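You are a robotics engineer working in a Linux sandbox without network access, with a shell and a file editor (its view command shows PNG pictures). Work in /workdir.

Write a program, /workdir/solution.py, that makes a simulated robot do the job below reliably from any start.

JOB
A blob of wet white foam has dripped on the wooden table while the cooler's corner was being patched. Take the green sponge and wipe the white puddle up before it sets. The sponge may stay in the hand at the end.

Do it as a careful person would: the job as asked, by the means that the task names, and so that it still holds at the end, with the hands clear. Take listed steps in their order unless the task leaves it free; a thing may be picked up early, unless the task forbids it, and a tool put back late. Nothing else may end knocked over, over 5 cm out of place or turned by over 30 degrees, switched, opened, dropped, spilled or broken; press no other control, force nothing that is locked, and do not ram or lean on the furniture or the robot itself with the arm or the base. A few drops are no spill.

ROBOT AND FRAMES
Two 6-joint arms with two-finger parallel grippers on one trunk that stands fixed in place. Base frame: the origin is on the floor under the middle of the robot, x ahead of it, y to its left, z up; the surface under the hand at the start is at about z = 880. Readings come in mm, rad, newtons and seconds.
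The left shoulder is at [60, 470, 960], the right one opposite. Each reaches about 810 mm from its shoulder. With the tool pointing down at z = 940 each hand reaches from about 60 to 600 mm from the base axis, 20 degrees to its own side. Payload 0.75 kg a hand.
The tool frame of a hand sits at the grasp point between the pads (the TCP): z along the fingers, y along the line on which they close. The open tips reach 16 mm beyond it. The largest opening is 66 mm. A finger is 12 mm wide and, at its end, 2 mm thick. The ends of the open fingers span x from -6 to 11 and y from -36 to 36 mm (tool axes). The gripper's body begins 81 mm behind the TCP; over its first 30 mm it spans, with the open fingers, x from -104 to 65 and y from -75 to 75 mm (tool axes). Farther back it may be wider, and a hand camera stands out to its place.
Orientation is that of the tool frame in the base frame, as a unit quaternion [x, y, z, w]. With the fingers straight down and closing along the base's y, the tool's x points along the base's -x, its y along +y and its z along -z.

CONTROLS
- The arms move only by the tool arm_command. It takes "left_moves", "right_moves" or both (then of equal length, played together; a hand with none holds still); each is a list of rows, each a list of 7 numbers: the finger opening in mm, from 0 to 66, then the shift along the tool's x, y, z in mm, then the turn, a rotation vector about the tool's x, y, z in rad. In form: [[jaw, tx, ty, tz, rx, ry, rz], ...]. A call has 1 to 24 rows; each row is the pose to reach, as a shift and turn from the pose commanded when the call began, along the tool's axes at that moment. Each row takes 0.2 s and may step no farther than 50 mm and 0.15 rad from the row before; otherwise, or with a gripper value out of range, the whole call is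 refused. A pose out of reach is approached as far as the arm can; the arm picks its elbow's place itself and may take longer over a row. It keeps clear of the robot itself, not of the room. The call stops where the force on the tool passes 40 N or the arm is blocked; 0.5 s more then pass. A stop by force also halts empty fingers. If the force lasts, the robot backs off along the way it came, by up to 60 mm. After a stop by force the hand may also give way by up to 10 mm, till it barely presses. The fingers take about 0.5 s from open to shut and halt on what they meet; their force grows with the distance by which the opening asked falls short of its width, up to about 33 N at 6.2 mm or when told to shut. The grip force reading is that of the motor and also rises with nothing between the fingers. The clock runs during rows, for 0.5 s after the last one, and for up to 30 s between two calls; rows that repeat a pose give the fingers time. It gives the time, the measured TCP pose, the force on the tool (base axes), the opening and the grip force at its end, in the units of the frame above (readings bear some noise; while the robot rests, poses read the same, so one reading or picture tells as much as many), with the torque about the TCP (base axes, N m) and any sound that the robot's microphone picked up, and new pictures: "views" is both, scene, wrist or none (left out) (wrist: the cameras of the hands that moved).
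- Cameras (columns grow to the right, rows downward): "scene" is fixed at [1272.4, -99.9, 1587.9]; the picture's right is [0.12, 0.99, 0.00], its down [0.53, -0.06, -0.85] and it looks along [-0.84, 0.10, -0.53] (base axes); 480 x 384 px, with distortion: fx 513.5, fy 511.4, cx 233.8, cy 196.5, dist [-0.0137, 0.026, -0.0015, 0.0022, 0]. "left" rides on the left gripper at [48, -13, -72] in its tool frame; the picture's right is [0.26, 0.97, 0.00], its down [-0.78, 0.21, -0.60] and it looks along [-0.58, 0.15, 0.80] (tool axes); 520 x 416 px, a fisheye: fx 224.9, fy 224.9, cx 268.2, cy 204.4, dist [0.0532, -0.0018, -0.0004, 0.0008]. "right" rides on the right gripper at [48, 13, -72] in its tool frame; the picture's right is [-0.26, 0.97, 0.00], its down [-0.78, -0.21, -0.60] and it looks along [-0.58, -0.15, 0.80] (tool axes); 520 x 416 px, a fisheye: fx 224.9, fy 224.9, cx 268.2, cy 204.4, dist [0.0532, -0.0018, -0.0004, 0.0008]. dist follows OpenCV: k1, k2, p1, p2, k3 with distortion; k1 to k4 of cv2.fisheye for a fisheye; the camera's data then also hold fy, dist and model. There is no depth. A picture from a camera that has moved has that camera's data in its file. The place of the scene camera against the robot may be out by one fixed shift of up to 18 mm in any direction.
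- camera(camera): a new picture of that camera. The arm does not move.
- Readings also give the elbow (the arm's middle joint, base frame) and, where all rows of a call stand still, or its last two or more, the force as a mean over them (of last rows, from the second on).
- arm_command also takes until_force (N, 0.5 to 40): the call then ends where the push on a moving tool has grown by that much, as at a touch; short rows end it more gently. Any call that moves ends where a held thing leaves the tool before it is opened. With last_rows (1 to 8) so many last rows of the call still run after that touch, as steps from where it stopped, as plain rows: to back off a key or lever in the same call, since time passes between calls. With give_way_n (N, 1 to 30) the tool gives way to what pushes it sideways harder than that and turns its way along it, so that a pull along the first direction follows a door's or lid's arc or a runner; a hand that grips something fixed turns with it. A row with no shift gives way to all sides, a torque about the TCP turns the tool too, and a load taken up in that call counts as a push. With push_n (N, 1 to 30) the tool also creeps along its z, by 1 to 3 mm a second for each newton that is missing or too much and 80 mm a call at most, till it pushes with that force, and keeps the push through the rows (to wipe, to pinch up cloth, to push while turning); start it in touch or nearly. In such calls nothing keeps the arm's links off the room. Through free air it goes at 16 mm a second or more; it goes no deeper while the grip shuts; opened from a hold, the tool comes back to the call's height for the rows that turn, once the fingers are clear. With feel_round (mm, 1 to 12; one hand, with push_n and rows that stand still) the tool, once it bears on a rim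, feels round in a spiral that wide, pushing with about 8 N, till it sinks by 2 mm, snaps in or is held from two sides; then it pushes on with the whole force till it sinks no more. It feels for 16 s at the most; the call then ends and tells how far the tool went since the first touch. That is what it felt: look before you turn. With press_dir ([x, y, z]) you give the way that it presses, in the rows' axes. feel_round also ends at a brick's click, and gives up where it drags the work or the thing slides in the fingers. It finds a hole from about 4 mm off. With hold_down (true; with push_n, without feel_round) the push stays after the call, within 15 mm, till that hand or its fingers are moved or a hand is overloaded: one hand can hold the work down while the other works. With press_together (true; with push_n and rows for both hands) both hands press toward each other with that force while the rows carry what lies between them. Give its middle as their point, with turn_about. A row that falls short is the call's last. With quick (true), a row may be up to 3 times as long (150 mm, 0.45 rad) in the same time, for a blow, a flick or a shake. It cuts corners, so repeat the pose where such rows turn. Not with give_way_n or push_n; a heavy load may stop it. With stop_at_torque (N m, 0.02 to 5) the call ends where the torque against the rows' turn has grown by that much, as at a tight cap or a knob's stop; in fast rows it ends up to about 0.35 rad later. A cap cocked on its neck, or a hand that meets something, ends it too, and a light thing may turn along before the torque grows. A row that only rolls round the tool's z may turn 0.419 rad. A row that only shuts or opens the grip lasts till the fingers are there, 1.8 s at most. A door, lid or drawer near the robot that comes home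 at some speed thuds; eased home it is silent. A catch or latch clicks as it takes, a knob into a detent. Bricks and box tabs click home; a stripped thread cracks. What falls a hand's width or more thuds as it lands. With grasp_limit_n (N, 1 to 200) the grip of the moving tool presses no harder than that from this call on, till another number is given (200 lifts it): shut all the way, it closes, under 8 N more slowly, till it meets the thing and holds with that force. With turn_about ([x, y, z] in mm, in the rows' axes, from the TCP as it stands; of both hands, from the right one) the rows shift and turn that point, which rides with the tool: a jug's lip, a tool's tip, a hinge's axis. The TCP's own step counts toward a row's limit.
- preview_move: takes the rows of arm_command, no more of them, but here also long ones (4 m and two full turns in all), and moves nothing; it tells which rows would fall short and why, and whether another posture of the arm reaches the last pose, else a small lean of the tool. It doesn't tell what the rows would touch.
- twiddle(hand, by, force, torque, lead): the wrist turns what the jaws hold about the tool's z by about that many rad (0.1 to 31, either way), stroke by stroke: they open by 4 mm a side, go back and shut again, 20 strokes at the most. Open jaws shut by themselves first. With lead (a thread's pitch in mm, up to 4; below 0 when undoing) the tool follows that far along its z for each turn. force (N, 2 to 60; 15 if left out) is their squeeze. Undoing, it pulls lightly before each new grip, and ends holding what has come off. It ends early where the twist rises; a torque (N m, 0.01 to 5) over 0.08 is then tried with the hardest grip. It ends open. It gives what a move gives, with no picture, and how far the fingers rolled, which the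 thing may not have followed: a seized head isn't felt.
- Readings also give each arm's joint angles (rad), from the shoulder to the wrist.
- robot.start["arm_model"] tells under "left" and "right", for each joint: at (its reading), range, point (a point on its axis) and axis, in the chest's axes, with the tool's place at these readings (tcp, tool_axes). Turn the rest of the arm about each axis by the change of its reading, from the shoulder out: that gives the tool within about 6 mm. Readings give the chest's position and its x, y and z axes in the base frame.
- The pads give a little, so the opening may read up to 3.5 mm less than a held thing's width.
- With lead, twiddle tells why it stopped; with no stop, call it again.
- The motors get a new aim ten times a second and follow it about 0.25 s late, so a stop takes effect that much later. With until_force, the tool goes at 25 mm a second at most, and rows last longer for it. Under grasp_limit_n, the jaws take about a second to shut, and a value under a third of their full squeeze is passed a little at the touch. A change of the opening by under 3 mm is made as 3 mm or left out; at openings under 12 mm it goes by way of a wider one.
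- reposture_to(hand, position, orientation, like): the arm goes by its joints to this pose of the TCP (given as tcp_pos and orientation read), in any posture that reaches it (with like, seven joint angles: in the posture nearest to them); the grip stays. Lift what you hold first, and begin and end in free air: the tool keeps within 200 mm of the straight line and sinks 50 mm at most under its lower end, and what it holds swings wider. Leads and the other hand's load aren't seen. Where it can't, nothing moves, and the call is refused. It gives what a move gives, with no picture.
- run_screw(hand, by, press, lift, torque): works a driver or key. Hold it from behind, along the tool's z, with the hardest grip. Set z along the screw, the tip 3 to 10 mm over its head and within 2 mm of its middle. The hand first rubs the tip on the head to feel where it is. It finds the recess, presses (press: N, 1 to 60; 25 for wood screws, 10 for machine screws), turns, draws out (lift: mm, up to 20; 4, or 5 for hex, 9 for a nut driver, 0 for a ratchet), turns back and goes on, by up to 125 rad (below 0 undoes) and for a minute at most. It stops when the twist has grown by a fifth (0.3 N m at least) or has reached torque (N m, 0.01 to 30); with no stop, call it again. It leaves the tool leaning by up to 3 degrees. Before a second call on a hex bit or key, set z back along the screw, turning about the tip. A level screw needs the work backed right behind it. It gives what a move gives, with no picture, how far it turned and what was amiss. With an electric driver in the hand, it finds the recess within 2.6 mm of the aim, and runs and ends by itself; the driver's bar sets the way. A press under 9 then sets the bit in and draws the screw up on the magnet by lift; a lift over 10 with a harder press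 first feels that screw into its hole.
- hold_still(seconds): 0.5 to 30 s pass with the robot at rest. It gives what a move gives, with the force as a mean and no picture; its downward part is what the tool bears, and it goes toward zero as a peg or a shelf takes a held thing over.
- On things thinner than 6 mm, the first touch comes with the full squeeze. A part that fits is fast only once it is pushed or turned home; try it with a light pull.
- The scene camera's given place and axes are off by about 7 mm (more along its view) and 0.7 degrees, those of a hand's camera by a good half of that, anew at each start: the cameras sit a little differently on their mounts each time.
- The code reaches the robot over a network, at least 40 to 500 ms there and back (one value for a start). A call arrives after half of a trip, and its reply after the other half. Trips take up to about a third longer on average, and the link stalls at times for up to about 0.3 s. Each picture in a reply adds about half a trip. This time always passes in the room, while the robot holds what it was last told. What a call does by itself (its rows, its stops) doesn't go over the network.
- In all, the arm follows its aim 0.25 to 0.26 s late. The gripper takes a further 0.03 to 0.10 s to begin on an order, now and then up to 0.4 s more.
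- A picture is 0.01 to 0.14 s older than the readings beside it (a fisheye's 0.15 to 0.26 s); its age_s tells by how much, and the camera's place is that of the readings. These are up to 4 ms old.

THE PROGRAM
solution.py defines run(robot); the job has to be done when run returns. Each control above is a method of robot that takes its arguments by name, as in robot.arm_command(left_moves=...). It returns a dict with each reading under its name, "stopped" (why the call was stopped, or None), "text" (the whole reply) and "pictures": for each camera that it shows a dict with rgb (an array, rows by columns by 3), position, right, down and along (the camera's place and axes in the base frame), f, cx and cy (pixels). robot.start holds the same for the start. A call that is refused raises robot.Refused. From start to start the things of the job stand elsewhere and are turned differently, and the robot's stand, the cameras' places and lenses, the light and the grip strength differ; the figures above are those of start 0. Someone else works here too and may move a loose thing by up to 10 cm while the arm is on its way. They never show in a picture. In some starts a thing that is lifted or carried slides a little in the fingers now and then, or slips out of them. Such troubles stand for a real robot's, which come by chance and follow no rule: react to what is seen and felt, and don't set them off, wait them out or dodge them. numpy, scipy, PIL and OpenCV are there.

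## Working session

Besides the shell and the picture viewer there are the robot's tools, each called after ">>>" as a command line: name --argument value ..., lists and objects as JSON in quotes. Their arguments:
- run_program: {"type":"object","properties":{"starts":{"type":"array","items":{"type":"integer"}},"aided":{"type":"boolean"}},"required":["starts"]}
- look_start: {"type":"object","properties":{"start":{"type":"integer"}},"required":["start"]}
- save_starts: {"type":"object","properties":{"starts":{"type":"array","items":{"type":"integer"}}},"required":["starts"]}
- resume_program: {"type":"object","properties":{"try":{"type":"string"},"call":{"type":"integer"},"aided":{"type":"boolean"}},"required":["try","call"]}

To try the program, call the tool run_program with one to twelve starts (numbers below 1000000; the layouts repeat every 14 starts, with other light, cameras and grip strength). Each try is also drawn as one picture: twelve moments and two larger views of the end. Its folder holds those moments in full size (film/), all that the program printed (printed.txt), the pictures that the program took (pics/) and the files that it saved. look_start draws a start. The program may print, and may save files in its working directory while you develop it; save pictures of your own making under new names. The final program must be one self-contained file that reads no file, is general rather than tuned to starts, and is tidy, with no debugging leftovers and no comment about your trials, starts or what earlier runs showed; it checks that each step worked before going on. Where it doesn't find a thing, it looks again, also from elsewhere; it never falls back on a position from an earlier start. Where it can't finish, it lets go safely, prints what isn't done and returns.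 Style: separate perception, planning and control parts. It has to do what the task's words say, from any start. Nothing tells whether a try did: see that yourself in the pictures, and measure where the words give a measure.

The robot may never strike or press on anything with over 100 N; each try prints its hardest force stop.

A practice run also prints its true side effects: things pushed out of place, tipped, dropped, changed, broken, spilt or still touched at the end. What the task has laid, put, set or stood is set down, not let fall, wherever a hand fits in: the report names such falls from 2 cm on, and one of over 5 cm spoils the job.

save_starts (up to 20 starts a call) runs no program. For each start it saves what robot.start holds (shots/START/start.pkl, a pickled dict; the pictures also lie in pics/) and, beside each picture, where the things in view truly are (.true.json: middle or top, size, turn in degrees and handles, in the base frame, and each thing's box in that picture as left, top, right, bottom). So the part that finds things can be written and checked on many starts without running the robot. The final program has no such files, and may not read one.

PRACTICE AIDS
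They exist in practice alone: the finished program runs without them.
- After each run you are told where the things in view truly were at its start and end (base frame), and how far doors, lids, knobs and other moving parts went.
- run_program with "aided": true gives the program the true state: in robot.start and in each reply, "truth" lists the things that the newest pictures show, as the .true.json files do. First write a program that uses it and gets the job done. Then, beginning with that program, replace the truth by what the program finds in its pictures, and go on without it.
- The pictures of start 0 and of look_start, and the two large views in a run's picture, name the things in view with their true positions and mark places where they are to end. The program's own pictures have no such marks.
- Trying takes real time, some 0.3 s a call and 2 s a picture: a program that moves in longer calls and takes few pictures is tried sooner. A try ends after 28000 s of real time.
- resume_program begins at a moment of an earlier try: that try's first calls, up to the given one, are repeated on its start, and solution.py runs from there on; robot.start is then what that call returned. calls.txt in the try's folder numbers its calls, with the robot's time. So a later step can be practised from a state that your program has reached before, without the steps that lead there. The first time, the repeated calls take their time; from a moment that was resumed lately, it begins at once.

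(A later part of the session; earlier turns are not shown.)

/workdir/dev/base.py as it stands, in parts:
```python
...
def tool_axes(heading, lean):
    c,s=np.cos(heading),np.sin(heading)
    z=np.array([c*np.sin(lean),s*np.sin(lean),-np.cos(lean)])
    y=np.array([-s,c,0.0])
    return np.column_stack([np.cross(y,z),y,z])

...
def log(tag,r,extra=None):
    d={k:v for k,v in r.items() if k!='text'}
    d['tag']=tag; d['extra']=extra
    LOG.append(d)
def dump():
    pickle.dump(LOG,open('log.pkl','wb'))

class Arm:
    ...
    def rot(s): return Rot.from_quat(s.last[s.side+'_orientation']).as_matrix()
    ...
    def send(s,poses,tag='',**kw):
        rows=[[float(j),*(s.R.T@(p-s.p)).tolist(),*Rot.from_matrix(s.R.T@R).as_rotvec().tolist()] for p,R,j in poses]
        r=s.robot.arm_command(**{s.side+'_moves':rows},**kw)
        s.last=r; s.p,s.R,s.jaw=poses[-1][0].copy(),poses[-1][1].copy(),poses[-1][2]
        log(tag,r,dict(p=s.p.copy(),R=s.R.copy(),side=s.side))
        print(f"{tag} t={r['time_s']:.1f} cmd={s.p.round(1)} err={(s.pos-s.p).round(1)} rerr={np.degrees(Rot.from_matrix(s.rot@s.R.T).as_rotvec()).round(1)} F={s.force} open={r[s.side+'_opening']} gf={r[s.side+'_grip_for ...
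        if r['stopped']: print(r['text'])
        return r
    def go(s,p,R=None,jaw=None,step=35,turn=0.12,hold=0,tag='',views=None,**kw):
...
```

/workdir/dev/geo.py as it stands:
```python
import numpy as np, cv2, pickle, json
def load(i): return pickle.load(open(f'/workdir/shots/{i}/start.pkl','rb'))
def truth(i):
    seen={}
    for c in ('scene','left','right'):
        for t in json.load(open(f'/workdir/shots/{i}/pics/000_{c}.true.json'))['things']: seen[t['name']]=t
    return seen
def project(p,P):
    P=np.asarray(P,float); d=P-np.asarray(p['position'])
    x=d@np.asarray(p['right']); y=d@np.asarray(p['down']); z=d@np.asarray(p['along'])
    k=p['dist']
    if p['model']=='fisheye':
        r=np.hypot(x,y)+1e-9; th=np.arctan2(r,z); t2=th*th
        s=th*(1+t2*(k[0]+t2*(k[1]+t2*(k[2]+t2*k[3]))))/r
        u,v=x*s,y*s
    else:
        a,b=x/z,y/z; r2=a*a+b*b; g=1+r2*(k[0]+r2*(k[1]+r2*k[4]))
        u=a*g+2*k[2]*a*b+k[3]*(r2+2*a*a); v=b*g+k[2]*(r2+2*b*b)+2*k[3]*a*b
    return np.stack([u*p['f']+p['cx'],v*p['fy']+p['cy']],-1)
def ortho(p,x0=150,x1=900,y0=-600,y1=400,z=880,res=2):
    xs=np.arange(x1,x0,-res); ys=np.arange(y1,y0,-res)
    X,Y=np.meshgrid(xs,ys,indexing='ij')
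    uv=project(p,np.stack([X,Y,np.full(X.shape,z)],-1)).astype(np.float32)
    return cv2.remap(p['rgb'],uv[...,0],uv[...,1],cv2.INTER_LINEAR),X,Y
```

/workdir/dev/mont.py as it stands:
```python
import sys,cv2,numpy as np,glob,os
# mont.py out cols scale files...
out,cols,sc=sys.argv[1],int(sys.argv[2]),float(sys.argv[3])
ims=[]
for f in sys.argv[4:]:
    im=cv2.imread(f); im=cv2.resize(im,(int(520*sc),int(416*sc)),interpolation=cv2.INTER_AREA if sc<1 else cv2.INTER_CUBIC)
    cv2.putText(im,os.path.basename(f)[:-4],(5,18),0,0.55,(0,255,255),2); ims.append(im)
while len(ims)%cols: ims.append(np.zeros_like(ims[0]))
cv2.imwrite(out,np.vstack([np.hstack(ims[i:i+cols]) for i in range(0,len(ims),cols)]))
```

View /workdir/pics/m.png

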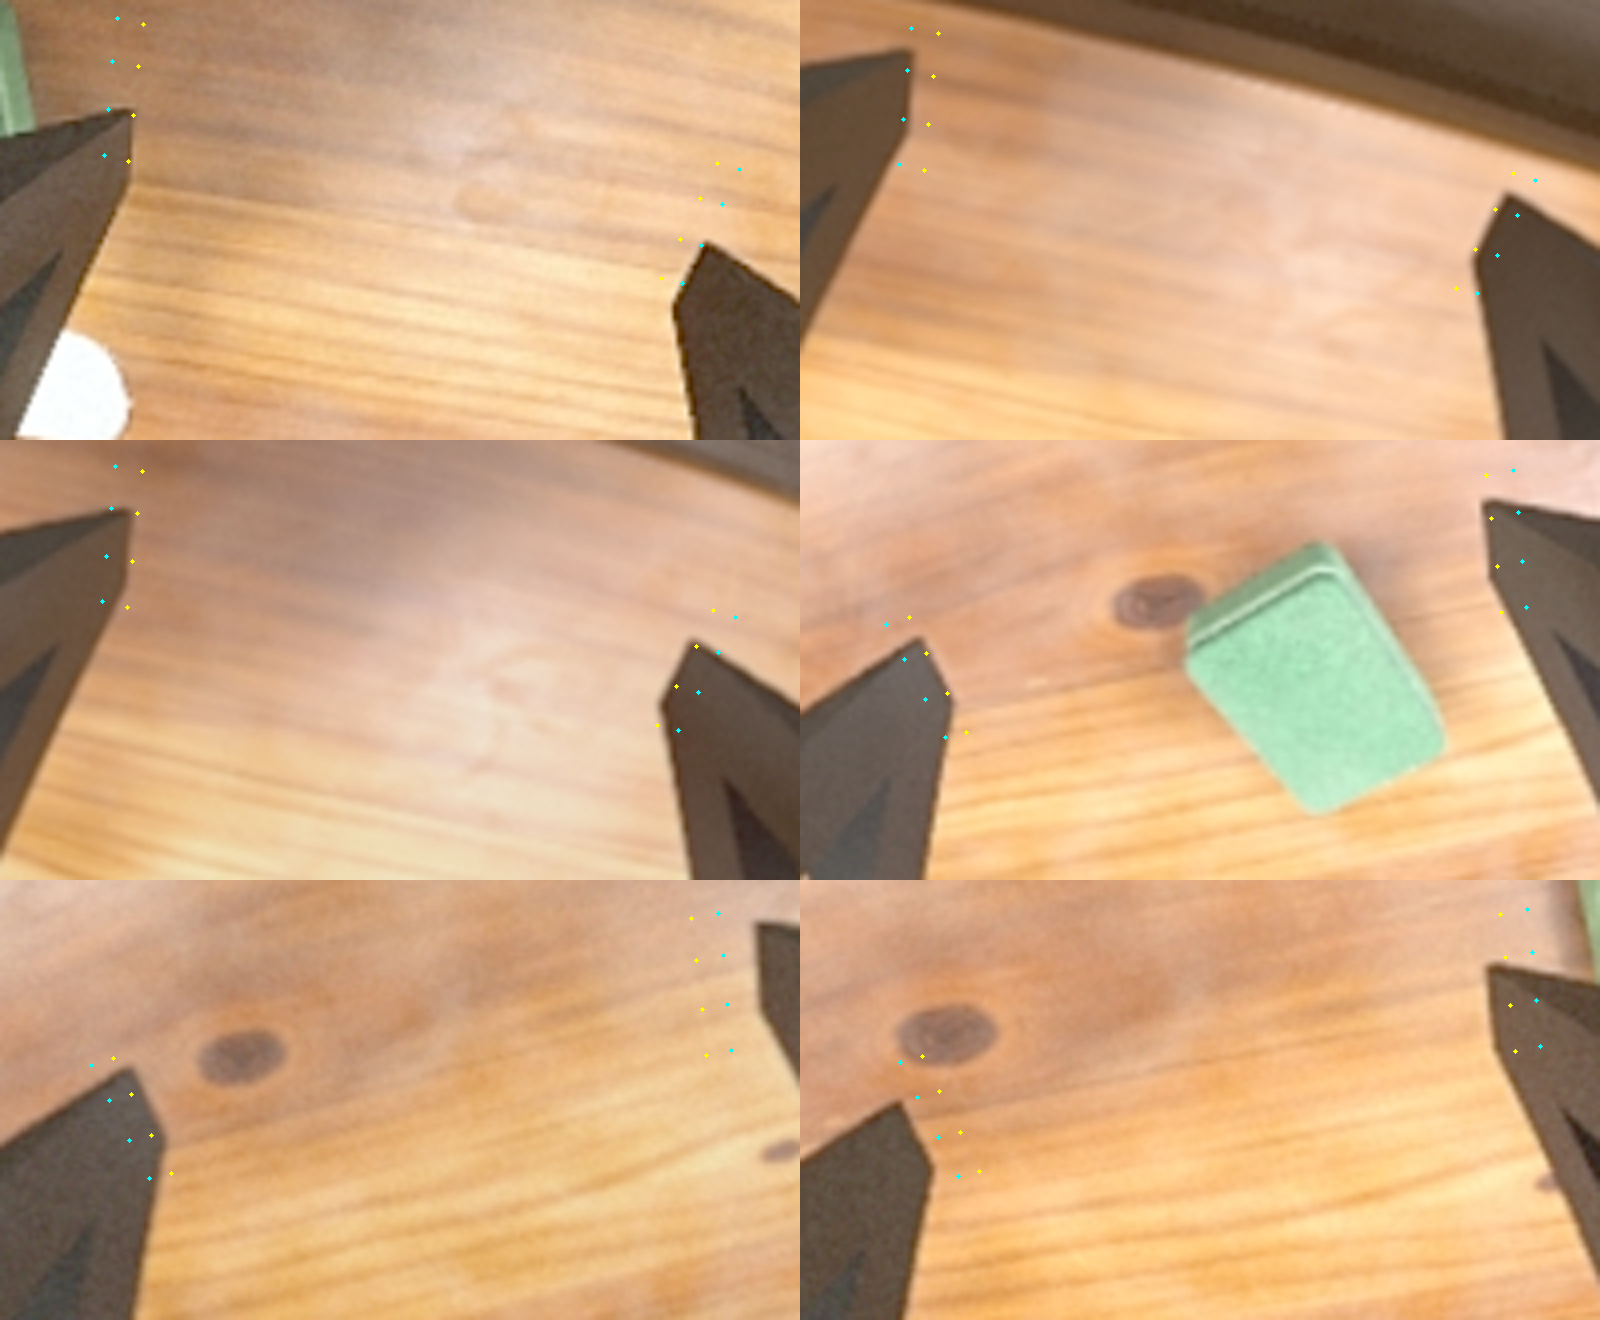

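```bash
cd /workdir/dev; cat > f4.py <<'EOF'
from fit import *
np.set_printoptions(precision=2,suppress=True,linewidth=150)
def toolcam(d,c):
    p=dict(d['pictures'][c]); R=Rot.from_quat(d[c+'_orientation']).as_matrix(); t=np.array(d[c+'_tcp_pos'])
    p['position']=(p['position']-t)@R
    for k in ('right','down','along'): p[k]=p[k]@R
    return p
data=[]
for i in range(20):
  for c in ('left','right'):
    if c=='right' and i%14 in (5,10): continue
    p=toolcam(load(i),c); v=p['rgb'][...,0].astype(np.float32)
    v=cv2.resize(cv2.GaussianBlur(v,(0,0),0.6),None,fx=4,fy=4,interpolation=cv2.INTER_CUBIC)
    F=[]
    for s in (-1,1):
        tip=project(p,np.array([0,s*33,16.]))
        m=np.zeros(v.shape,np.uint8); cv2.circle(m,tuple(int(a*4) for a in tip),45*4,1,-1)
        vals=v[m>0]; th=(np.percentile(vals,8)+np.percentile(vals,70))/2
        dm=((v<th)&(m>0)).astype(np.uint8)
        cs=max(cv2.findContours(dm,cv2.RETR_EXTERNAL,cv2.CHAIN_APPROX_NONE)[0],key=cv2.contourArea)[:,0]
        cs=(cs+0.5)/4-0.5
        cs=cs[np.linalg.norm(cs-tip,axis=1)<42][::6]
        F.append(cs)
    data.append((p,F))
def poly(g,s):
    return np.array([[g[0]+g[3],s*(33+g[4]),16-30],[g[0],s*(33+g[5]),16],[g[0],s*33,16],[g[1],s*33,16],[g[1]+g[2],s*33,16-30]])
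def dist(P,Q):
    a,b=Q[:-1],Q[1:]; t=np.clip(((P[:,None]-a)*(b-a)).sum(-1)/(((b-a)**2).sum(-1)+1e-9),0,1)
    return np.linalg.norm(P[:,None]-a-t[...,None]*(b-a),axis=-1).min(1)
def dense(Q,n=6):
    return np.concatenate([np.linspace(Q[i],Q[i+1],n,endpoint=False) for i in range(len(Q)-1)]+[Q[-1:]])
def res1(x,g,p,F):
    return np.concatenate([dist(f,project(p,dense(poly(g,s))-x)) for s,f in zip((-1,1),F)]+[x/3*1.0])
g=np.array([4,-4,-5,5,12,0.5]); X=np.zeros((len(data),3))
for it in range(6):
    for i,(p,F) in enumerate(data): X[i]=least_squares(res1,X[i],args=(g,p,F),loss='soft_l1',f_scale=0.5).x
    ok=[i for i,(p,F) in enumerate(data) if np.mean(np.abs(res1(X[i],g,p,F)))<(1.0 if it>1 else 5)]
    m=X[ok].mean(0); 
    if it>0: X[:,0]-=m[0]; g[:2]-=m[0]
    s=least_squares(lambda g:np.concatenate([res1(X[i],g,*data[i]) for i in ok]),g,loss='soft_l1',f_scale=0.5); g=s.x
    print(g,np.sqrt(np.mean(s.fun**2)),len(ok),m,X[ok].std(0))
print(np.c_[X,[np.mean(np.abs(res1(X[i],g,*data[i]))) for i in range(len(data))]].T)
EOF
python3 f4.py
```

```text
[  6.77  -3.54  -6.32   1.6   17.02 -10.3 ] 3.2106887156902006 35 [-3.79  0.06 -3.21] [3.98 2.47 4.81]
[ 13.13  -0.    -6.33  -3.    24.38 -19.76] 3.0751987675292387 36 [-3.71  0.02 -2.81] [4.05 2.48 4.55]
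[ 9.32  0.63 -6.16  5.24 12.49 -3.32] 1.1630007608333064 27 [-0.91  0.11 -2.25] [3.83 2.48 3.55]
[ 9.29  0.5  -6.03  5.53 12.21 -2.48] 1.0847364343330468 28 [-0.16  0.11 -1.35] [3.76 2.42 4.16]
[ 9.31  0.29 -5.85  5.69 12.16 -1.97] 0.9826971747347022 28 [-0.12  0.11 -0.87] [3.76 2.42 4.22]
[ 9.36  0.1  -5.72  5.78 12.2  -1.55] 0.8706511995401504 28 [-0.13  0.1  -0.36] [3.76 2.42 4.27]
[[  7.12  -0.03  -0.77  -4.37   2.87   1.83   3.71  -2.86   6.07   0.69   0.17  -3.08   5.72  -0.09   0.34   2.58  -6.36   2.22   6.71  -2.65   4.79
   -1.52  -5.15   1.48  -1.21   3.67  -1.52  -2.15  -0.54  -6.5    4.75  -2.17   5.86   7.98   8.03  -3.56  -4.35]
 [ -1.91  -2.95   1.81  -2.24   0.85   0.14  -0.96  -4.77  -0.39   2.81   0.31   0.25  -0.07   1.21  -1.27  -4.34   1.39   2.85   4.39   3.93  -0.5
    0.04  -2.98  -1.66   2.05   3.16   6.23  -2.91   0.5   -1.83  -0.2   -0.38  -0.13   1.09  -3.99  -1.17   1.79]
 [ -0.78  -0.03   1.01   7.41  -2.4   -3.69  -2.3    4.26   1.01   0.21  -0.93  -0.98  -4.68   1.95   3.33  -5.42   0.83  -3.13  -7.25  -0.2   -0.82
   11.96   6.86  -5.45   4.18  -7.74  -4.15  -5.97  -1.72  -2.55  -5.6   -2.3   -1.54  -1.08 -13.58 -10.35   2.81]
 [  0.59   0.55   0.4    0.63   0.46   0.45   0.54   0.54   3.72   4.08   0.51   0.55   4.64   0.52   3.43   0.69   0.55   0.49   4.46   0.54   0.51
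    0.68   0.71   0.41   0.69   0.62   0.37   4.63   0.48   0.76   0.53   0.47   4.78   0.37   1.87   5.76   0.6 ]]
```

```bash
cd /workdir/dev; cat > f4.py <<'EOF'
from fit import *
np.set_printoptions(precision=2,suppress=True,linewidth=170)
def toolcam(d,c):
    p=dict(d['pictures'][c]); R=Rot.from_quat(d[c+'_orientation']).as_matrix(); t=np.array(d[c+'_tcp_pos'])
    p['position']=(p['position']-t)@R
    for k in ('right','down','along'): p[k]=p[k]@R
    return p
def edges(g):
    P=[];T=[]
    for s in (-1,1):
        Q=np.array([[g[0]+g[3],s*(33+g[4]),16-25],[g[0],s*(33+g[5]),16],[g[0],s*33,16],[g[1],s*33,16],[g[1]+g[2],s*33,16-25]])
        if s>0: Q=Q[::-1]
        for (a,b),n in zip(((0,1),(2,3),(3,4)) if s<0 else ((0,1),(1,2),(3,4)),(10,6,10)):
            f=np.linspace(0.15,0.85,n)[:,None] if n==6 else np.linspace(0.06,0.94,n)[:,None]
            P.append(Q[a]+f*(Q[b]-Q[a])); T.append(np.tile((Q[b]-Q[a])/np.linalg.norm(Q[b]-Q[a]),(n,1)))
    return np.concatenate(P),np.concatenate(T)
def samp(im,uv):
    return ndi.map_coordinates(im,[uv[...,1],uv[...,0]],order=1,mode='nearest')
def find(p,g):
    im=cv2.GaussianBlur(p['rgb'][...,:2].max(-1).astype(np.float32),(0,0),0.7)
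    P,T=edges(g); uv=project(p,P); t=project(p,P+T)-uv; t/=np.linalg.norm(t,axis=1,keepdims=True); n=np.stack([t[:,1],-t[:,0]],1)
    a=np.arange(-12,12.1,1.); G=np.stack(np.meshgrid(a,a,a[::2],indexing='ij'),-1).reshape(-1,3)
    U=project(p,P[None]-G[:,None]); lg=np.log(im+25)
    sc=np.clip(samp(lg,U+2.5*n)-samp(lg,U-2.5*n),-0.3,0.8).mean(1); x=G[np.argmax(sc)]
    for it in range(2):
        U=project(p,P-x); s=np.arange(-4,4.01,0.25); pr=samp(im,U[:,None]+n[:,None]*s[None,:,None])
        lo,hi=pr[:,:4].mean(1),pr[:,-4:].mean(1); fr=np.clip((hi[:,None]-pr)/(hi-lo+1e-6)[:,None],0,1)
        E=U+n*(s[0]-0.125+0.25*fr.sum(1))[:,None]; ok=hi>lo*1.5+10
        q=least_squares(lambda x:np.r_[((project(p,P-x)-E)*n).sum(1)[ok],x*0.05],x,loss='soft_l1',f_scale=0.4); x=q.x
    return x,E,n,ok,sc.max(),np.sqrt(np.mean(q.fun[:-3]**2))
if __name__=='__main__':
  data=[toolcam(load(i),c) for i in range(20) for c in ('left','right') if not(c=='right' and i%14 in (5,10))]
  g=np.array([4.5,-4.5,-5,4.8,10,0.5])
  for it in range(4):
    O=[find(p,g) for p in data]
    def res(y):
        P,_=edges(y[:6]); out=[]
        for i,(p,o) in enumerate(zip(data,O)):
            x=y[6+3*i:9+3*i]; out+= [((project(p,P-x)-o[1])*o[2]).sum(1)[o[3]],x*0.1]
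        return np.concatenate(out)
    s=least_squares(res,np.r_[g,np.ravel([o[0] for o in O])],loss='soft_l1',f_scale=0.4); g=s.x[:6]; X=s.x[6:].reshape(-1,3)
    print(g,X.mean(0),X.std(0),np.sqrt(np.mean(s.fun**2)))
  print(np.array([[*o[0],o[3].sum(),o[4],o[5]] for o in O]).T)
EOF
python3 f4.py
```

```text
[ 8.77 -1.24 -4.82  5.21 10.5   0.51] [ 0.06 -0.08  1.09] [4.1  2.43 4.27] 0.45632474135262774
[ 8.87 -1.31 -4.64  5.25 10.44  0.48] [ 0.06 -0.08  1.23] [4.14 2.44 4.28] 0.4812897089905117
[ 8.87 -1.31 -4.62  5.25 10.45  0.46] [ 0.06 -0.08  1.23] [4.14 2.44 4.28] 0.4813770215735188
[ 8.87 -1.31 -4.62  5.25 10.45  0.46] [ 0.06 -0.08  1.23] [4.14 2.44 4.28] 0.4813383684041282
[[ 6.53 -0.65 -1.36 -5.06  2.38  1.28  3.09 -3.43  5.72  0.72 -0.41 -3.71  4.78 -0.74 -0.49  2.08 -7.03  1.68  5.68 -3.38  4.36 -1.93 -5.88  0.98 -1.81  3.23 -2.11
  -2.61 -1.09 -7.33  4.16 -2.77  5.79  7.66  5.87 -6.96 -5.05]
 [-2.19 -2.73  1.64 -2.01  0.71  0.32 -1.22 -4.78 -0.79  3.27  0.12 -0.   -0.28  1.01 -1.26 -4.73  1.67  2.62  4.14  3.75 -0.66  0.1  -3.14 -1.52  1.84  3.39  6.18
  -2.49  0.33 -1.6  -0.44 -0.15 -0.63  1.18 -2.41 -3.83  1.65]
 [ 1.74  2.39  3.1   9.45 -0.85 -1.75 -0.    6.14  3.8   3.75  0.88  1.47 -1.47  4.02  6.13 -3.52  2.89 -1.3  -3.3   2.17  0.74 13.41  9.17 -3.85  6.69 -6.31 -2.18
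  -1.94 -0.13 -0.27 -3.47 -0.19  1.19  0.36 -6.95 -1.48  4.91]
 [52.   52.   52.   52.   52.   52.   52.   52.   52.   52.   52.   52.   52.   52.   52.   52.   52.   52.   52.   52.   52.   52.   52.   52.   52.   52.   52.
  43.   52.   52.   52.   52.   52.   52.   48.   51.   52.  ]
 [ 0.79  0.8   0.79  0.8   0.78  0.8   0.76  0.8   0.78  0.8   0.8   0.79  0.79  0.79  0.79  0.71  0.77  0.79  0.8   0.8   0.78  0.75  0.73  0.8   0.79  0.8   0.8
   0.65  0.76  0.8   0.76  0.8   0.76  0.8   0.72  0.76  0.8 ]
 [ 0.58  0.37  0.27  0.58  0.36  0.47  0.57  0.38  0.41  0.52  0.43  0.37  0.38  0.38  0.76  0.62  0.44  0.47  0.54  0.38  0.41  0.41  0.63  0.33  0.42  0.57  0.31
   0.65  0.52  0.69  0.55  0.49  0.4   0.39  0.44  0.65  0.41]]
```

```bash
cd /workdir; cat > dev/vis.py <<'EOF'
from scipy import ndimage as ndi
from scipy.optimize import least_squares
from dataclasses import dataclass, replace
TABLE_Z=880.0
UP=np.array([0,0,1.])
@dataclass
class View:
    rgb: np.ndarray
    eye: np.ndarray
    axes: np.ndarray
    focal: np.ndarray
    centre: np.ndarray
    dist: np.ndarray
    fisheye: bool
    @classmethod
    def of(cls,p):
        u,_,vt=np.linalg.svd(np.column_stack([p['right'],p['down'],p['along']]))
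        return cls(np.asarray(p['rgb']),np.array(p['position'],float),u@vt,np.array([p['f'],p['fy']]),np.array([p['cx'],p['cy']]),np.array(p['dist'],float),p['model']=='fisheye')
    def moved(s,R,t):
        return replace(s,eye=R@s.eye+t,axes=R@s.axes)
    def project(s,P):
        x,y,z=np.moveaxis((P-s.eye)@s.axes,-1,0); k=s.dist
        if s.fisheye:
            r=np.hypot(x,y)+1e-9; th=np.arctan2(r,z); t2=th*th
            g=th*(1+t2*(k[0]+t2*(k[1]+t2*(k[2]+t2*k[3]))))/r
            u,v=x*g,y*g
        else:
            z=np.maximum(z,1.0); a,b=x/z,y/z; r2=a*a+b*b; g=1+r2*(k[0]+r2*(k[1]+r2*k[4]))
            u=a*g+2*k[2]*a*b+k[3]*(r2+2*a*a); v=b*g+k[2]*(r2+2*b*b)+2*k[3]*a*b
        return np.stack([u,v],-1)*s.focal+s.centre
    def rays(s,uv):
        a,b=np.moveaxis((uv-s.centre)/s.focal,-1,0); k=s.dist
        if s.fisheye:
            rd=np.hypot(a,b)+1e-12; th=rd
            for _ in range(12):
                t2=th*th; th=rd/(1+t2*(k[0]+t2*(k[1]+t2*(k[2]+t2*k[3]))))
            d=np.stack([a/rd*np.sin(th),b/rd*np.sin(th),np.cos(th)],-1)
        else:
            x,y=a,b
            for _ in range(8):
                r2=x*x+y*y; g=1+r2*(k[0]+r2*(k[1]+r2*k[4]))
                x,y=(a-2*k[2]*x*y-k[3]*(r2+2*x*x))/g,(b-k[2]*(r2+2*y*y)-2*k[3]*x*y)/g
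            d=np.stack([x,y,np.ones_like(x)],-1); d/=np.linalg.norm(d,axis=-1,keepdims=True)
        return d@s.axes.T
    def on_plane(s,uv,z):
        d=s.rays(uv)
        return s.eye+d*((z-s.eye[2])/np.minimum(d[...,2:],-1e-3))
def sample(im,uv):
    return ndi.map_coordinates(im,[uv[...,1],uv[...,0]],order=1,mode='nearest')
def finger_edges():
    P=[];T=[]
    for s in (-1,1):
        e=[((13.7,s*43.5,-9),(8.4,s*33.5,16),10),((8.4,s*33,16),(-1.8,s*33,16),6),((-1.8,s*33,16),(-6.4,s*33,-9),10)]
        for a,b,n in e:
            a,b=np.array(a),np.array(b); m=0.15 if n==6 else 0.06
            P.append(a+np.linspace(m,1-m,n)[:,None]*(b-a)); T.append(np.tile(-s*(b-a)/np.linalg.norm(b-a),(n,1)))
    return np.concatenate(P),np.concatenate(T)
def mount_shift(v):
    im=cv2.GaussianBlur(v.rgb[...,:2].max(-1).astype(np.float32),(0,0),0.7)
    P,T=finger_edges(); t=v.project(P+T)-v.project(P); t/=np.linalg.norm(t,axis=1,keepdims=True); n=np.stack([t[:,1],-t[:,0]],1)
    a=np.arange(-14,14.1,1.); G=np.stack(np.meshgrid(a,a,a[::2],indexing='ij'),-1).reshape(-1,3)
    U=v.project(P[None]-G[:,None]); lg=np.log(im+25)
    sc=np.clip(sample(lg,U+2.5*n)-sample(lg,U-2.5*n),-0.3,0.8).mean(1); x=G[np.argmax(sc)]
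    for it in range(2):
        U=v.project(P-x); s=np.arange(-4,4.01,0.25); pr=sample(im,U[:,None]+n[:,None]*s[None,:,None])
        lo,hi=pr[:,:4].mean(1),pr[:,-4:].mean(1); fr=np.clip((hi[:,None]-pr)/(hi-lo+1e-6)[:,None],0,1)
        E=U+n*(s[0]-0.125+0.25*fr.sum(1))[:,None]; ok=hi>lo*1.5+10
        q=least_squares(lambda x:np.r_[((v.project(P-x)-E)*n).sum(1)[ok],x*0.05],x,loss='soft_l1',f_scale=0.4); x=q.x
    return x,ok.sum(),np.sqrt(np.mean(q.fun[:-3]**2))
def green_mask(rgb):
    f=cv2.GaussianBlur(rgb.astype(np.float32),(0,0),0.8)
    m=((f[...,1]-np.maximum(f[...,0],f[...,2]))/(f[...,1]+12)>0.06).astype(np.uint8)
    return cv2.morphologyEx(m,cv2.MORPH_OPEN,np.ones((3,3),np.uint8))
def outline(rgb,m):
    c=max(cv2.findContours(m,cv2.RETR_EXTERNAL,cv2.CHAIN_APPROX_NONE)[0],key=len)[:,0].astype(float)
    c=ndi.gaussian_filter1d(c,1.5,axis=0,mode='wrap')
    t=ndi.gaussian_filter1d(c,3,axis=0,order=1,mode='wrap'); t/=np.linalg.norm(t,axis=1,keepdims=True)+1e-9
    n=np.stack([-t[:,1],t[:,0]],1)
    if ((c-c.mean(0))*n).sum()<0: n=-n
    s=np.arange(-4,4.01,0.25)
    P=(c[:,None]+n[:,None]*s[None,:,None]).astype(np.float32)
    prof=cv2.remap(rgb.astype(np.float32),P[...,0],P[...,1],cv2.INTER_LINEAR)
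    ch=(prof[...,1]-prof[...,0])
    ch=ndi.gaussian_filter1d(ch,1.5,axis=0,mode='wrap')
    inn=ch[:,2:7].mean(1); out=ch[:,-5:].mean(1)
    frac=np.clip((ch-out[:,None])/(inn-out+1e-6)[:,None],0,1)[:,6:-3]
    off=s[6]-0.125+frac.sum(1)*0.25
    o=prof[:,-5:].mean(1)
    ok=(o[:,0]>70)&(o[:,0]>1.15*o[:,1])
    return (c+n*off[:,None]),ok
def model(L=47.85,W=32.28,H=29.6,r=8.1,e=0.72):
    pts=[]
    for z,d in ((0,e),(e,0),(H-e,0),(H,e)):
        for sx,sy,a0 in ((1,1,0),(-1,1,90),(-1,-1,180),(1,-1,270)):
            for a in np.radians(a0+np.linspace(0,90,5)):
                pts.append([sx*(L-r)+(r-d)*np.cos(a),sy*(W-r)+(r-d)*np.sin(a),z-H/2])
    return np.array(pts)
def resid(eye,D,V):
    ax=D.mean(0); ax/=np.linalg.norm(ax); e1=np.cross(ax,[0.3,0.5,0.81]); e1/=np.linalg.norm(e1); e2=np.cross(ax,e1)
    B=np.array([e1,e2,ax]).T
    q=D@B; q=q[:,:2]/q[:,2:]
    v=(V-eye)@B; v=v[:,:2]/v[:,2:]
    h=v[cv2.convexHull(v.astype(np.float32)*1000,returnPoints=False)[:,0]]
    t=np.roll(h,-1,0)-h; n=np.stack([t[:,1],-t[:,0]],1); n/=np.linalg.norm(n,axis=1,keepdims=True)+1e-12
    return (q@n.T-(h*n).sum(1)).max(1)
def Rz(a): return Rot.from_euler('z',a).as_matrix()
def tool_view(r,side,shift=np.zeros(3)):
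    R=Rot.from_quat(r[side+'_orientation']).as_matrix(); t=np.array(r[side+'_tcp_pos'])
    return View.of(r['pictures'][side]).moved(R.T,-R.T@t+shift)
def fit_sponge(r,side,shift,x0,V=model(),sig=3.0):
    """x: tilt error (2), centre(3), yaw"""
    v=tool_view(r,side,shift); R=Rot.from_quat(r[side+'_orientation']).as_matrix(); t=np.array(r[side+'_tcp_pos'])
    m=green_mask(v.rgb); n,l,s,_=cv2.connectedComponentsWithStats(m); m=(l==1+np.argmax(s[1:,4])).astype(np.uint8)
    c,ok=outline(v.rgb,m); D=v.rays(c[ok][::2])
    def f(x):
        A=Rot.from_rotvec([x[0],x[1],0]).as_matrix()@R
        return np.r_[225*resid(t+A@v.eye,D@A.T,V@Rz(x[5]).T+x[2:5]),np.degrees(x[:2]-x0[:2])/sig]
    q=least_squares(f,x0,x_scale=[.01,.01,1,1,1,.01],loss='soft_l1',f_scale=0.5)
    return q.x,np.sqrt(np.mean(q.fun**2)),ok.mean()
EOF
cat > dev/e2.py <<'EOF'
def run(robot):
  try: run2(robot)
  finally: dump()
def run2(robot):
    np.set_printoptions(precision=1,suppress=True)
    log('start',robot.start)
    sp=[t for t in robot.start['truth'] if t['name']=='sponge'][0]
    c=np.array(sp['centre']); k=np.array(sp['corners'])
    e,f=k[0]-k[3],k[0]-k[1]
    if np.linalg.norm(f[:2])>np.linalg.norm(e[:2]): e=f
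    h=np.arctan2(e[1],e[0])
    L,Rr=Arm(robot,'left'),Arm(robot,'right')
    az=np.arctan2(c[1]-470,c[0]-60)
    if np.cos(h-az)<0: h+=np.pi
    Rr.go([330,-400,1080],tag='park')
    lean=np.radians(30)
    R=tool_axes(h,lean)
    u=np.array([np.cos(h),np.sin(h),0])
    r=L.go(c-40*u+100*UP,R,tag='look',views='wrist',hold=1)
    sh,n,rms=mount_shift(tool_view(r,'left')); print('mount',sh,n,rms)
    x=np.r_[0,0,c,h]
    for a,d in ((-20,60),(-10,45),(-8,38),(-8,33),(-8,28),(-8,22),(-8,15),(-8,8)):
        x,rms,fr=fit_sponge(r,'left',sh,x,sig=3 if d>40 else 0.3)
        E=Rot.from_rotvec([x[0],x[1],0]).as_matrix(); S=Rz(x[5])
        print('  fit',np.degrees(x[:2]),x[2:5],np.degrees(x[5]).round(1),round(rms,2),round(fr,2),'tcp in sponge',(L.pos-x[2:5])@S,'tips',[(L.pos+E@L.rot@[3,y,16]-x[2:5])@S for y in (-33,33)])
        goal=x[2:5]+S@[a,0,d]; G=E.T@tool_axes(x[5],lean)
        r=L.go(L.p+goal-L.pos,G@L.rot.T@L.R,tag='servo',views='both',hold=1,step=8)
    x,rms,fr=fit_sponge(r,'left',sh,x,sig=0.3); S=Rz(x[5])
    print('  fit',np.degrees(x[:2]),x[2:5],np.degrees(x[5]).round(1),round(rms,2),round(fr,2),'tcp in sponge',(L.pos-x[2:5])@S)
    print(r['truth'][0])
    for j in (60,55,50,45,40,35):
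        r=L.go(L.p,jaw=j,hold=1,tag='close',views='both' if j in (55,35) else None)
    L.go(L.p+60*UP,tag='lift',views='both',hold=1,step=15)
    print(L.last['truth'][0])
EOF
cat dev/base.py dev/vis.py dev/e2.py > solution.py
```

```text
(no output)
```

>>> run_program --starts '[4]' --aided true

```text
start 4: the program ran to its end; ended at 29 s after 17 calls; force stops 0; side effects: sponge was laid on the spill, not wiped over it; picture: runs/003_start4/film.png
truly, at the start (base frame, mm): sponge middle [401.0, 6.0, 896.0]; sanding block middle [650.0, -200.0, 895.0], turned -80.0 degrees
truly, at the end (base frame, mm): sponge middle [399.0, 8.0, 935.0]; crumb of old foam middle [675.0, 40.0, 883.0], turned 30.0 degrees; sanding block middle [650.0, -200.0, 895.0], turned -80.0 degrees; bench brush middle [758.0, 35.0, 903.0], turned -86.0 degrees; cotton rag middle [661.0, -450.0, 881.0], its own corners [[590.0, -350.0, 881.0], [577.0, -537.0, 882.0], [727.0, -542.0, 888.0], [737.0, -360.0, 883.0]], 95% lying open
0.21, 5.25]
left_moment: [0.02, -0.17, 0.03]
left_opening: 51.3
left_grip_force: 4.3
left_joint angles: [0.824, 0.543, 0.0, 1.4, 0.428, 0.81, -0.764]
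left_elbow: [200.0, 319.1, 1186.0]
right_tcp_pos: [330.1, -400.3, 1078.2]
right_orientation: [0.001, 1.0, 0.002, -0.01]
right_wrist_force: [5.7, -0.1, 4.5]
right_mean force: [5.66, 1.83, 0.23]
right_moment: [0.0, 0.46, -0.01]
right_opening: 65.9
right_grip_force: 0.0
right_joint angles: [0.246, -0.251, 0.0, 1.78, 0.009, 1.634, 0.248]
right_elbow: [43.9, -473.9, 1265.0]
left joints allow a turn about the tool's z of: [2.269, -3.84]
chest position: [0.0, -0.1, 960.0]
chest axes: [[1.0, 0.0, 0.0], [0.0, 1.0, 0.0], [0.0, 0.0, 1.0]]
stopped in row 2 (left hand): the held thing left the tool; the commanded pose is now the measured one
close t=24.0 cmd=[399.3  15.1 898.1] err=[ 1.1 -1.1  6.2] rerr=[-0.3 -0.4 -0.3] F=[0.4 0.  0.7] open=44.5 gf=6.4 stop=stopped in row 1 (left hand): the held thing left the tool; the commanded pose is now the measured one
time_s: 24.0
left_tcp_pos: [400.4, 14.0, 904.3]
left_orientation: [0.605, 0.753, -0.184, 0.184]
left_wrist_force: [0.4, 0.0, 0.7]
left_mean force: [-0.07, 0.28, 0.82]
left_moment: [-0.02, 0.14, -0.04]
left_opening: 44.5
left_grip_force: 6.4
left_joint angles: [0.824, 0.543, 0.0, 1.4, 0.424, 0.81, -0.764]
left_elbow: [200.0, 319.1, 1186.0]
right_tcp_pos: [330.0, -400.3, 1078.1]
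right_orientation: [0.001, 1.0, 0.002, -0.01]
right_wrist_force: [4.3, 0.6, 3.6]
right_mean force: [4.85, 0.46, 4.74]
right_moment: [-0.02, 0.41, 0.03]
right_opening: 65.9
right_grip_force: 0.0
right_joint angles: [0.246, -0.251, 0.0, 1.78, 0.009, 1.634, 0.248]
right_elbow: [43.9, -473.9, 1265.0]
left joints allow a turn about the tool's z of: [2.269, -3.84]
chest position: [0.0, -0.1, 960.0]
chest axes: [[1.0, 0.0, 0.0], [0.0, 1.0, 0.0], [0.0, 0.0, 1.0]]
stopped in row 1 (left hand): the held thing left the tool; the commanded pose is now the measured one
close t=25.3 cmd=[399.3  15.1 898.1] err=[ 1.  -1.5  6.6] rerr=[-0.3 -0.4 -0.2] F=[-0.8  0.6  0.4] open=41.8 gf=7.4 stop=None
close t=27.1 cmd=[399.3  15.1 898.1] err=[ 1.1 -1.6  6.4] rerr=[-0.3 -0.4 -0.3] F=[ 1.2 -0.6  2.7] open=37.8 gf=8.3 stop=None
lift t=28.9 cmd=[399.3  15.1 958.1] err=[ -0.4   0.7 -12.8] rerr=[ 1.1  0.7 -0.3] F=[-0.9  0.6 -9.3] open=37.6 gf=7.1 stop=None
{'name': 'sponge', 'centre': [399.0, 8.0, 934.0], 'corners': [[437.0, -31.0, 945.0], [424.0, 54.0, 923.0], [361.0, 44.0, 924.0], [375.0, -40.0, 921.0]], 'top_z': 953.0}
```

```bash
cd /workdir; grep -E "^(mount|  fit|servo|look|close|lift|\{|stopped)" runs/003_start4/printed.txt | cut -c1-230; sed -i "s/        if r\['stopped'\]: print(r\['text'\])/        pass/" dev/base.py; ls runs/003_start4/pics | grep png | tr '\n' ' '; cd runs/003_start4/pics; python3 ../../../dev/mont.py /workdir/pics/m.png 4 0.75 00[5-9]_left.png 01*_left.png
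```

```text
look t=5.7 cmd=[394.3  45.4 996. ] err=[-3.3  1.9  1.5] rerr=[ 0.7  0.1 -0.2] F=[-12.9  11.9  -3.5] open=65.9 gf=0.1 stop=None
mount [ 5.5 -1.5  3. ] 52 0.44683971767819025
  fit [ 0.5 -2.9] [404.2   5.7 896.6] -78.5 0.19 1.0 tcp in sponge [-43.4  -4.6 100.9] tips [array([-39.3, -37. ,  83.7]), array([-37. ,  28.9,  87.1])]
servo t=8.0 cmd=[403.5  23.4 955.1] err=[-1.6  3.   0.7] rerr=[ 0.2  0.  -0.3] F=[-13.3  13.3  -1. ] open=65.9 gf=0.1 stop=None
  fit [ 0.5 -2.9] [403.3   5.9 896.4] -78.3 0.22 1.0 tcp in sponge [-20.3   2.7  59.4] tips [array([-15. , -30.3,  44.1]), array([-14.7,  35.7,  44.1])]
servo t=9.7 cmd=[402.9  12.8 940.7] err=[-1.2  2.2  2.1] rerr=[ 0.3  0.3 -0.2] F=[-12.5  13.6  -1.6] open=65.9 gf=0.1 stop=None
  fit [ 0.5 -2.9] [402.5   6.  897. ] -78.3 0.23 1.0 tcp in sponge [-9.   1.  45.8] tips [array([ -3.6, -32.1,  30.6]), array([-3.6, 33.9, 30.3])]
servo t=11.0 cmd=[402.1  11.6 932.9] err=[2.1 0.1 7.5] rerr=[-0.2 -0.4 -0.2] F=[ 1.9 -1.5  6.3] open=65.9 gf=0.0 stop=None
  fit [ 0.6 -2.9] [402.4   6.  897.2] -78.3 0.24 1.0 tcp in sponge [-5.2  2.9 43.2] tips [array([  0.3, -30. ,  27.6]), array([ 0.4, 36. , 28.3])]
servo t=12.4 cmd=[398.7  13.8 922.7] err=[1.9 0.1 7.1] rerr=[-0.4 -0.6 -0.1] F=[ 2.4 -3.4  5.6] open=65.9 gf=0.0 stop=None
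  fit [ 0.6 -2.9] [402.4   6.4 897.1] -78.3 0.29 0.99 tcp in sponge [-7.7 -0.3 32.7] tips [array([ -2.2, -33.2,  17.3]), array([-2.3, 32.8, 17.5])]
servo t=13.7 cmd=[398.9  14.1 918. ] err=[1.4 0.4 5.8] rerr=[-0.1 -0.4  0. ] F=[-5.   6.8  2. ] open=65.9 gf=0.1 stop=None
  fit [ 0.5 -2.9] [402.3   6.4 897. ] -78.3 0.32 0.88 tcp in sponge [-8.3 -0.4 26.8] tips [array([ -2.9, -33.4,  11.5]), array([-3.1, 32.6, 11.4])]
servo t=14.9 cmd=[399.3  13.8 913.2] err=[1.5 0.1 6.5] rerr=[-0.2 -0.5  0.2] F=[1.1 0.4 5. ] open=65.9 gf=0.1 stop=None
  fit [ 0.5 -2.9] [402.2   6.5 896.5] -78.3 0.33 0.79 tcp in sponge [-7.5  0.1 23.2] tips [array([ -2. , -32.9,   7.8]), array([-2.2, 33.1,  7.9])]
servo t=16.4 cmd=[399.1  14.3 904.9] err=[ 1.1 -0.9  7.3] rerr=[-0.2 -0.6 -0.2] F=[ 3.2 -2.8  6.1] open=65.9 gf=0.1 stop=None
  fit [ 0.5 -2.9] [402.    6.4 897.3] -78.4 0.42 0.71 tcp in sponge [-7.2 -0.3 14.9] tips [array([ -2.1, -33.3,  -0.5]), array([-1.6, 32.7, -0.4])]
servo t=17.6 cmd=[399.3  15.1 898.1] err=[ 1.3 -0.8  7.2] rerr=[-0.  -0.6 -0.2] F=[ 3.6 -2.8  6.2] open=65.9 gf=0.1 stop=None
  fit [ 0.7 -2.8] [402.1   6.6 897.1] -78.3 0.51 0.62 tcp in sponge [-7.8  0.1  8.2]
{'name': 'sponge', 'centre': [401.0, 6.0, 896.0], 'corners': [[438.0, -33.0, 883.0], [423.0, 55.0, 897.0], [364.0, 45.0, 883.0], [379.0, -43.0, 883.0]], 'top_z': 912.0}
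close t=19.1 cmd=[399.3  15.1 898.1] err=[ 1.1 -1.4  6.5] rerr=[-0.3 -0.4 -0.3] F=[-1.   0.   4.3] open=60.6 gf=0.8 stop=None
close t=20.4 cmd=[399.3  15.1 898.1] err=[ 1.  -1.2  6.2] rerr=[-0.2 -0.4 -0.3] F=[ 0.2 -0.6  4.5] open=53.6 gf=4.0 stop=None
close t=22.7 cmd=[399.3  15.1 898.1] err=[ 0.8 -1.3  6.1] rerr=[-0.3 -0.3 -0.2] F=[-0.7  0.4  0.3] open=51.3 gf=4.3 stop=stopped in row 2 (left hand): the held thing left the tool; the commanded pose is now the measured one
stopped in row 2 (left hand): the held thing left the tool; the commanded pose is now the measured one
close t=24.0 cmd=[399.3  15.1 898.1] err=[ 1.1 -1.1  6.2] rerr=[-0.3 -0.4 -0.3] F=[0.4 0.  0.7] open=44.5 gf=6.4 stop=stopped in row 1 (left hand): the held thing left the tool; the commanded pose is now the measured one
stopped in row 1 (left hand): the held thing left the tool; the commanded pose is now the measured one
close t=25.3 cmd=[399.3  15.1 898.1] err=[ 1.  -1.5  6.6] rerr=[-0.3 -0.4 -0.2] F=[-0.8  0.6  0.4] open=41.8 gf=7.4 stop=None
close t=27.1 cmd=[399.3  15.1 898.1] err=[ 1.1 -1.6  6.4] rerr=[-0.3 -0.4 -0.3] F=[ 1.2 -0.6  2.7] open=37.8 gf=8.3 stop=None
lift t=28.9 cmd=[399.3  15.1 958.1] err=[ -0.4   0.7 -12.8] rerr=[ 1.1  0.7 -0.3] F=[-0.9  0.6 -9.3] open=37.6 gf=7.1 stop=None
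{'name': 'sponge', 'centre': [399.0, 8.0, 934.0], 'corners': [[437.0, -31.0, 945.0], [424.0, 54.0, 923.0], [361.0, 44.0, 924.0], [375.0, -40.0, 921.0]], 'top_z': 953.0}
000_left.png 000_right.png 000_scene.png 002_left.png 004_left.png 004_scene.png 005_left.png 005_scene.png 006_left.png 006_scene.png 007_left.png 007_scene.png 008_left.png 008_scene.png 009_left.png 009_scene.png 010_left.png 010_scene.png 011_left.png 011_scene.png 013_left.png 013_scene.png 017_left.png 017_scene.png 018_left.png 018_scene.png 
```

View /workdir/pics/m.png

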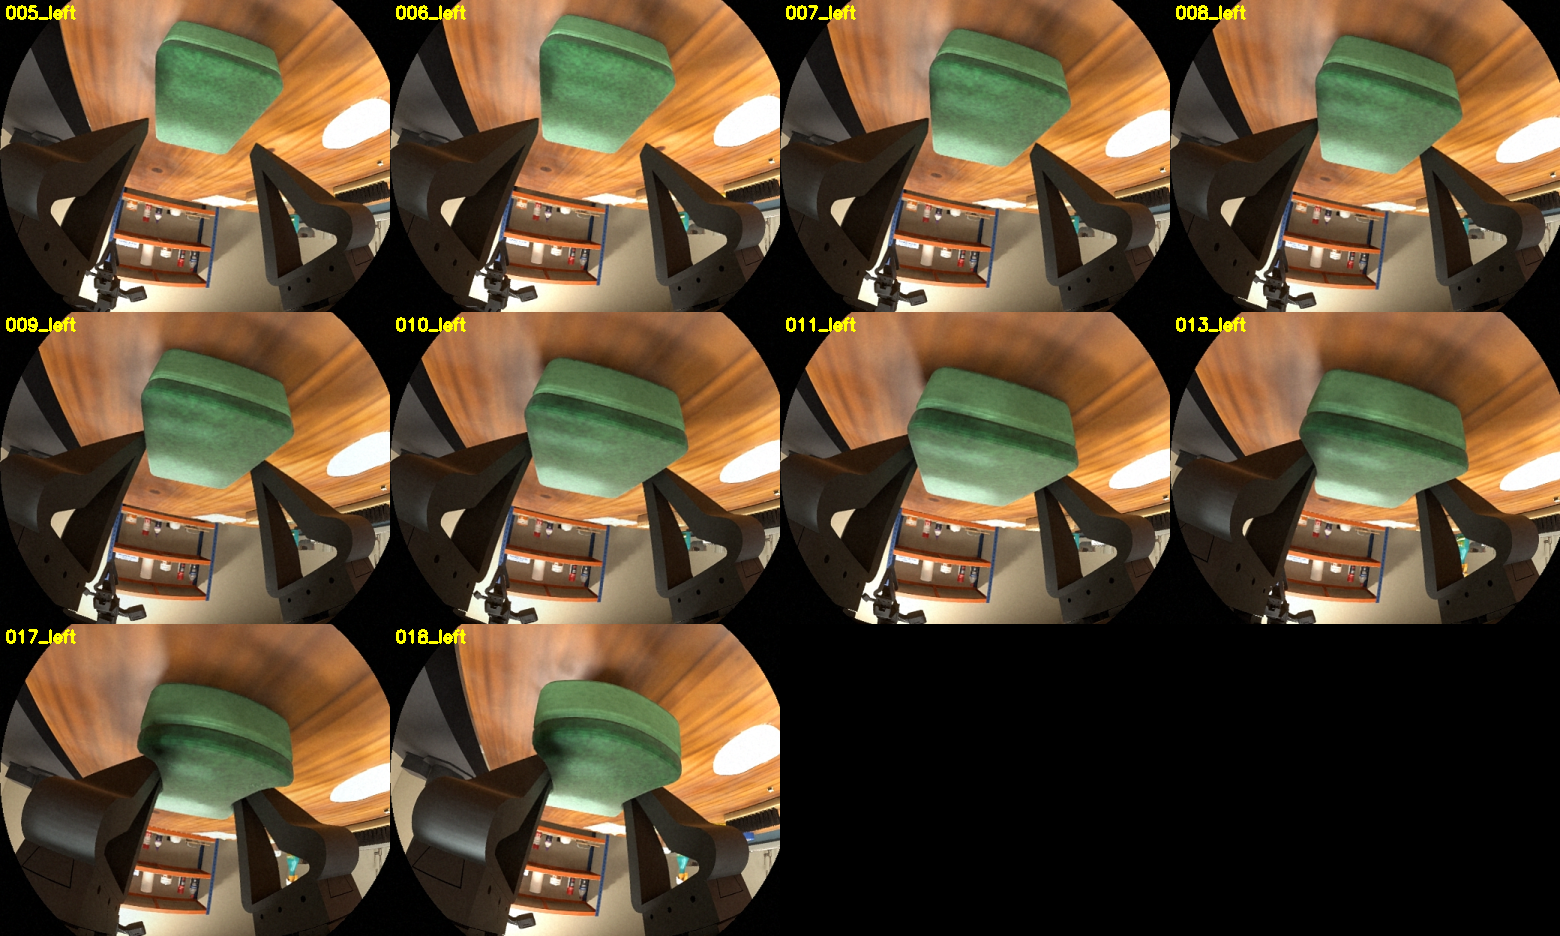

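```bash
cd /workdir; tail -3 runs/003_start4/calls.txt; cat > dev/f5.py <<'EOF'
exec(open('/workdir/dev/base.py').read()); exec(open('/workdir/dev/vis.py').read())
LOG=pickle.load(open('/workdir/runs/003_start4/log.pkl','rb'))
r=[x for x in LOG if x['tag']=='look' and x['pictures']][0]
v=tool_view(r,'left',np.array([5.5,-1.5,3])); R=Rot.from_quat(r['left_orientation']).as_matrix(); t=np.array(r['left_tcp_pos'])
for yaw in (0,-1.9):
  w=v.moved(Rot.from_rotvec(np.radians([0.5,-2.9,yaw])).as_matrix()@R,t)
  hsv=cv2.cvtColor(w.rgb,cv2.COLOR_RGB2HSV); m=((hsv[...,1]<40)&(hsv[...,2]>200)).astype(np.uint8)
  for c in cv2.findContours(m,cv2.RETR_EXTERNAL,cv2.CHAIN_APPROX_NONE)[0]:
    if cv2.contourArea(c)>500:
        P=w.on_plane(c[:,0].astype(float),882); print(P.min(0),P.max(0),(P.min(0)+P.max(0))/2)
EOF
python3 dev/f5.py
cat > dev/e3.py <<'EOF'
def run(robot):
  try: run2(robot)
  finally: dump()
def run2(robot):
    np.set_printoptions(precision=1,suppress=True)
    log('start',robot.start)
    L=Arm(robot,'left'); L.p=L.pos+[0,0,12]; L.jaw=35
    E=Rot.from_rotvec(np.radians([0.5,-2.9,0])).as_matrix()
    h=np.radians(-41); R=E.T@tool_axes(h,np.radians(30))
    u=np.array([np.cos(h),np.sin(h),0]); v=np.array([-np.sin(h),np.cos(h),0])
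    c=np.array([538,62,0.])
    def T(r):
        s=r['truth'][0]; print('      ',s['name'],s['centre'],s['corners'],s['top_z'],r.get('left_mean force'))
    r=L.go(c-8*u-90*v+[0,0,945],R,tag='over',views='both',hold=1); T(r)
    for z in (915,905,900,895,890,885):
        r=L.go(c-8*u-90*v+[0,0,z],tag='down',hold=2,step=10,views='both' if z in(905,885) else None); T(r)
    for k in (-45,0,45,90):
        r=L.go(c-8*u+k*v+[0,0,885],tag='wipe',step=12,views='both'); T(r)
    r=L.go(L.p+70*UP,tag='up',views='both',hold=1); T(r)
    r=L.go(L.p+40*v+50*UP-40*u,tag='up',views='both',hold=1); T(r)
EOF
cat dev/base.py dev/vis.py dev/e3.py > solution.py
```

```text
15 25.3 s arm_command
16 27.1 s arm_command
17 28.9 s arm_command
[ -21635.34688091 -141127.51338053   50428.19465731] [  35781.81897701 -130652.1345011    74395.29183651] [   7073.23604805 -135889.82394082   62411.74324691]
[ -31306.0389309  -149297.54182058   10338.75514093] [  -8042.86275341 -136138.57344897   59086.53063985] [ -19674.45084215 -142718.05763478   34712.64289039]
[ 612.71938339 -560.36592592  882.        ] [ 767.45894749 -352.03770627  882.        ] [ 690.08916544 -456.20181609  882.        ]
[511.70367535  11.15806423 882.        ] [585.52363208  98.88861423 882.        ] [548.61365372  55.02333923 882.        ]
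[ -25957.95650565 -141390.84972419   50330.2736428 ] [  31254.59113364 -129969.2792752    74319.61640026] [   2648.31731399 -135680.0644997    62324.94502153]
[ -35811.69953211 -148955.06264046   10219.48340867] [ -12692.68572808 -135121.15890785   58999.10150557] [ -24252.19263009 -142038.11077416   34609.29245712]
[ 595.8261242  -567.75999319  882.        ] [ 750.14077952 -358.69497688  882.        ] [ 672.98345186 -463.22748503  882.        ]
[512.31728497   5.8844056  882.        ] [585.10495152  93.46901395 882.        ] [548.71111825  49.67670978 882.        ]
```

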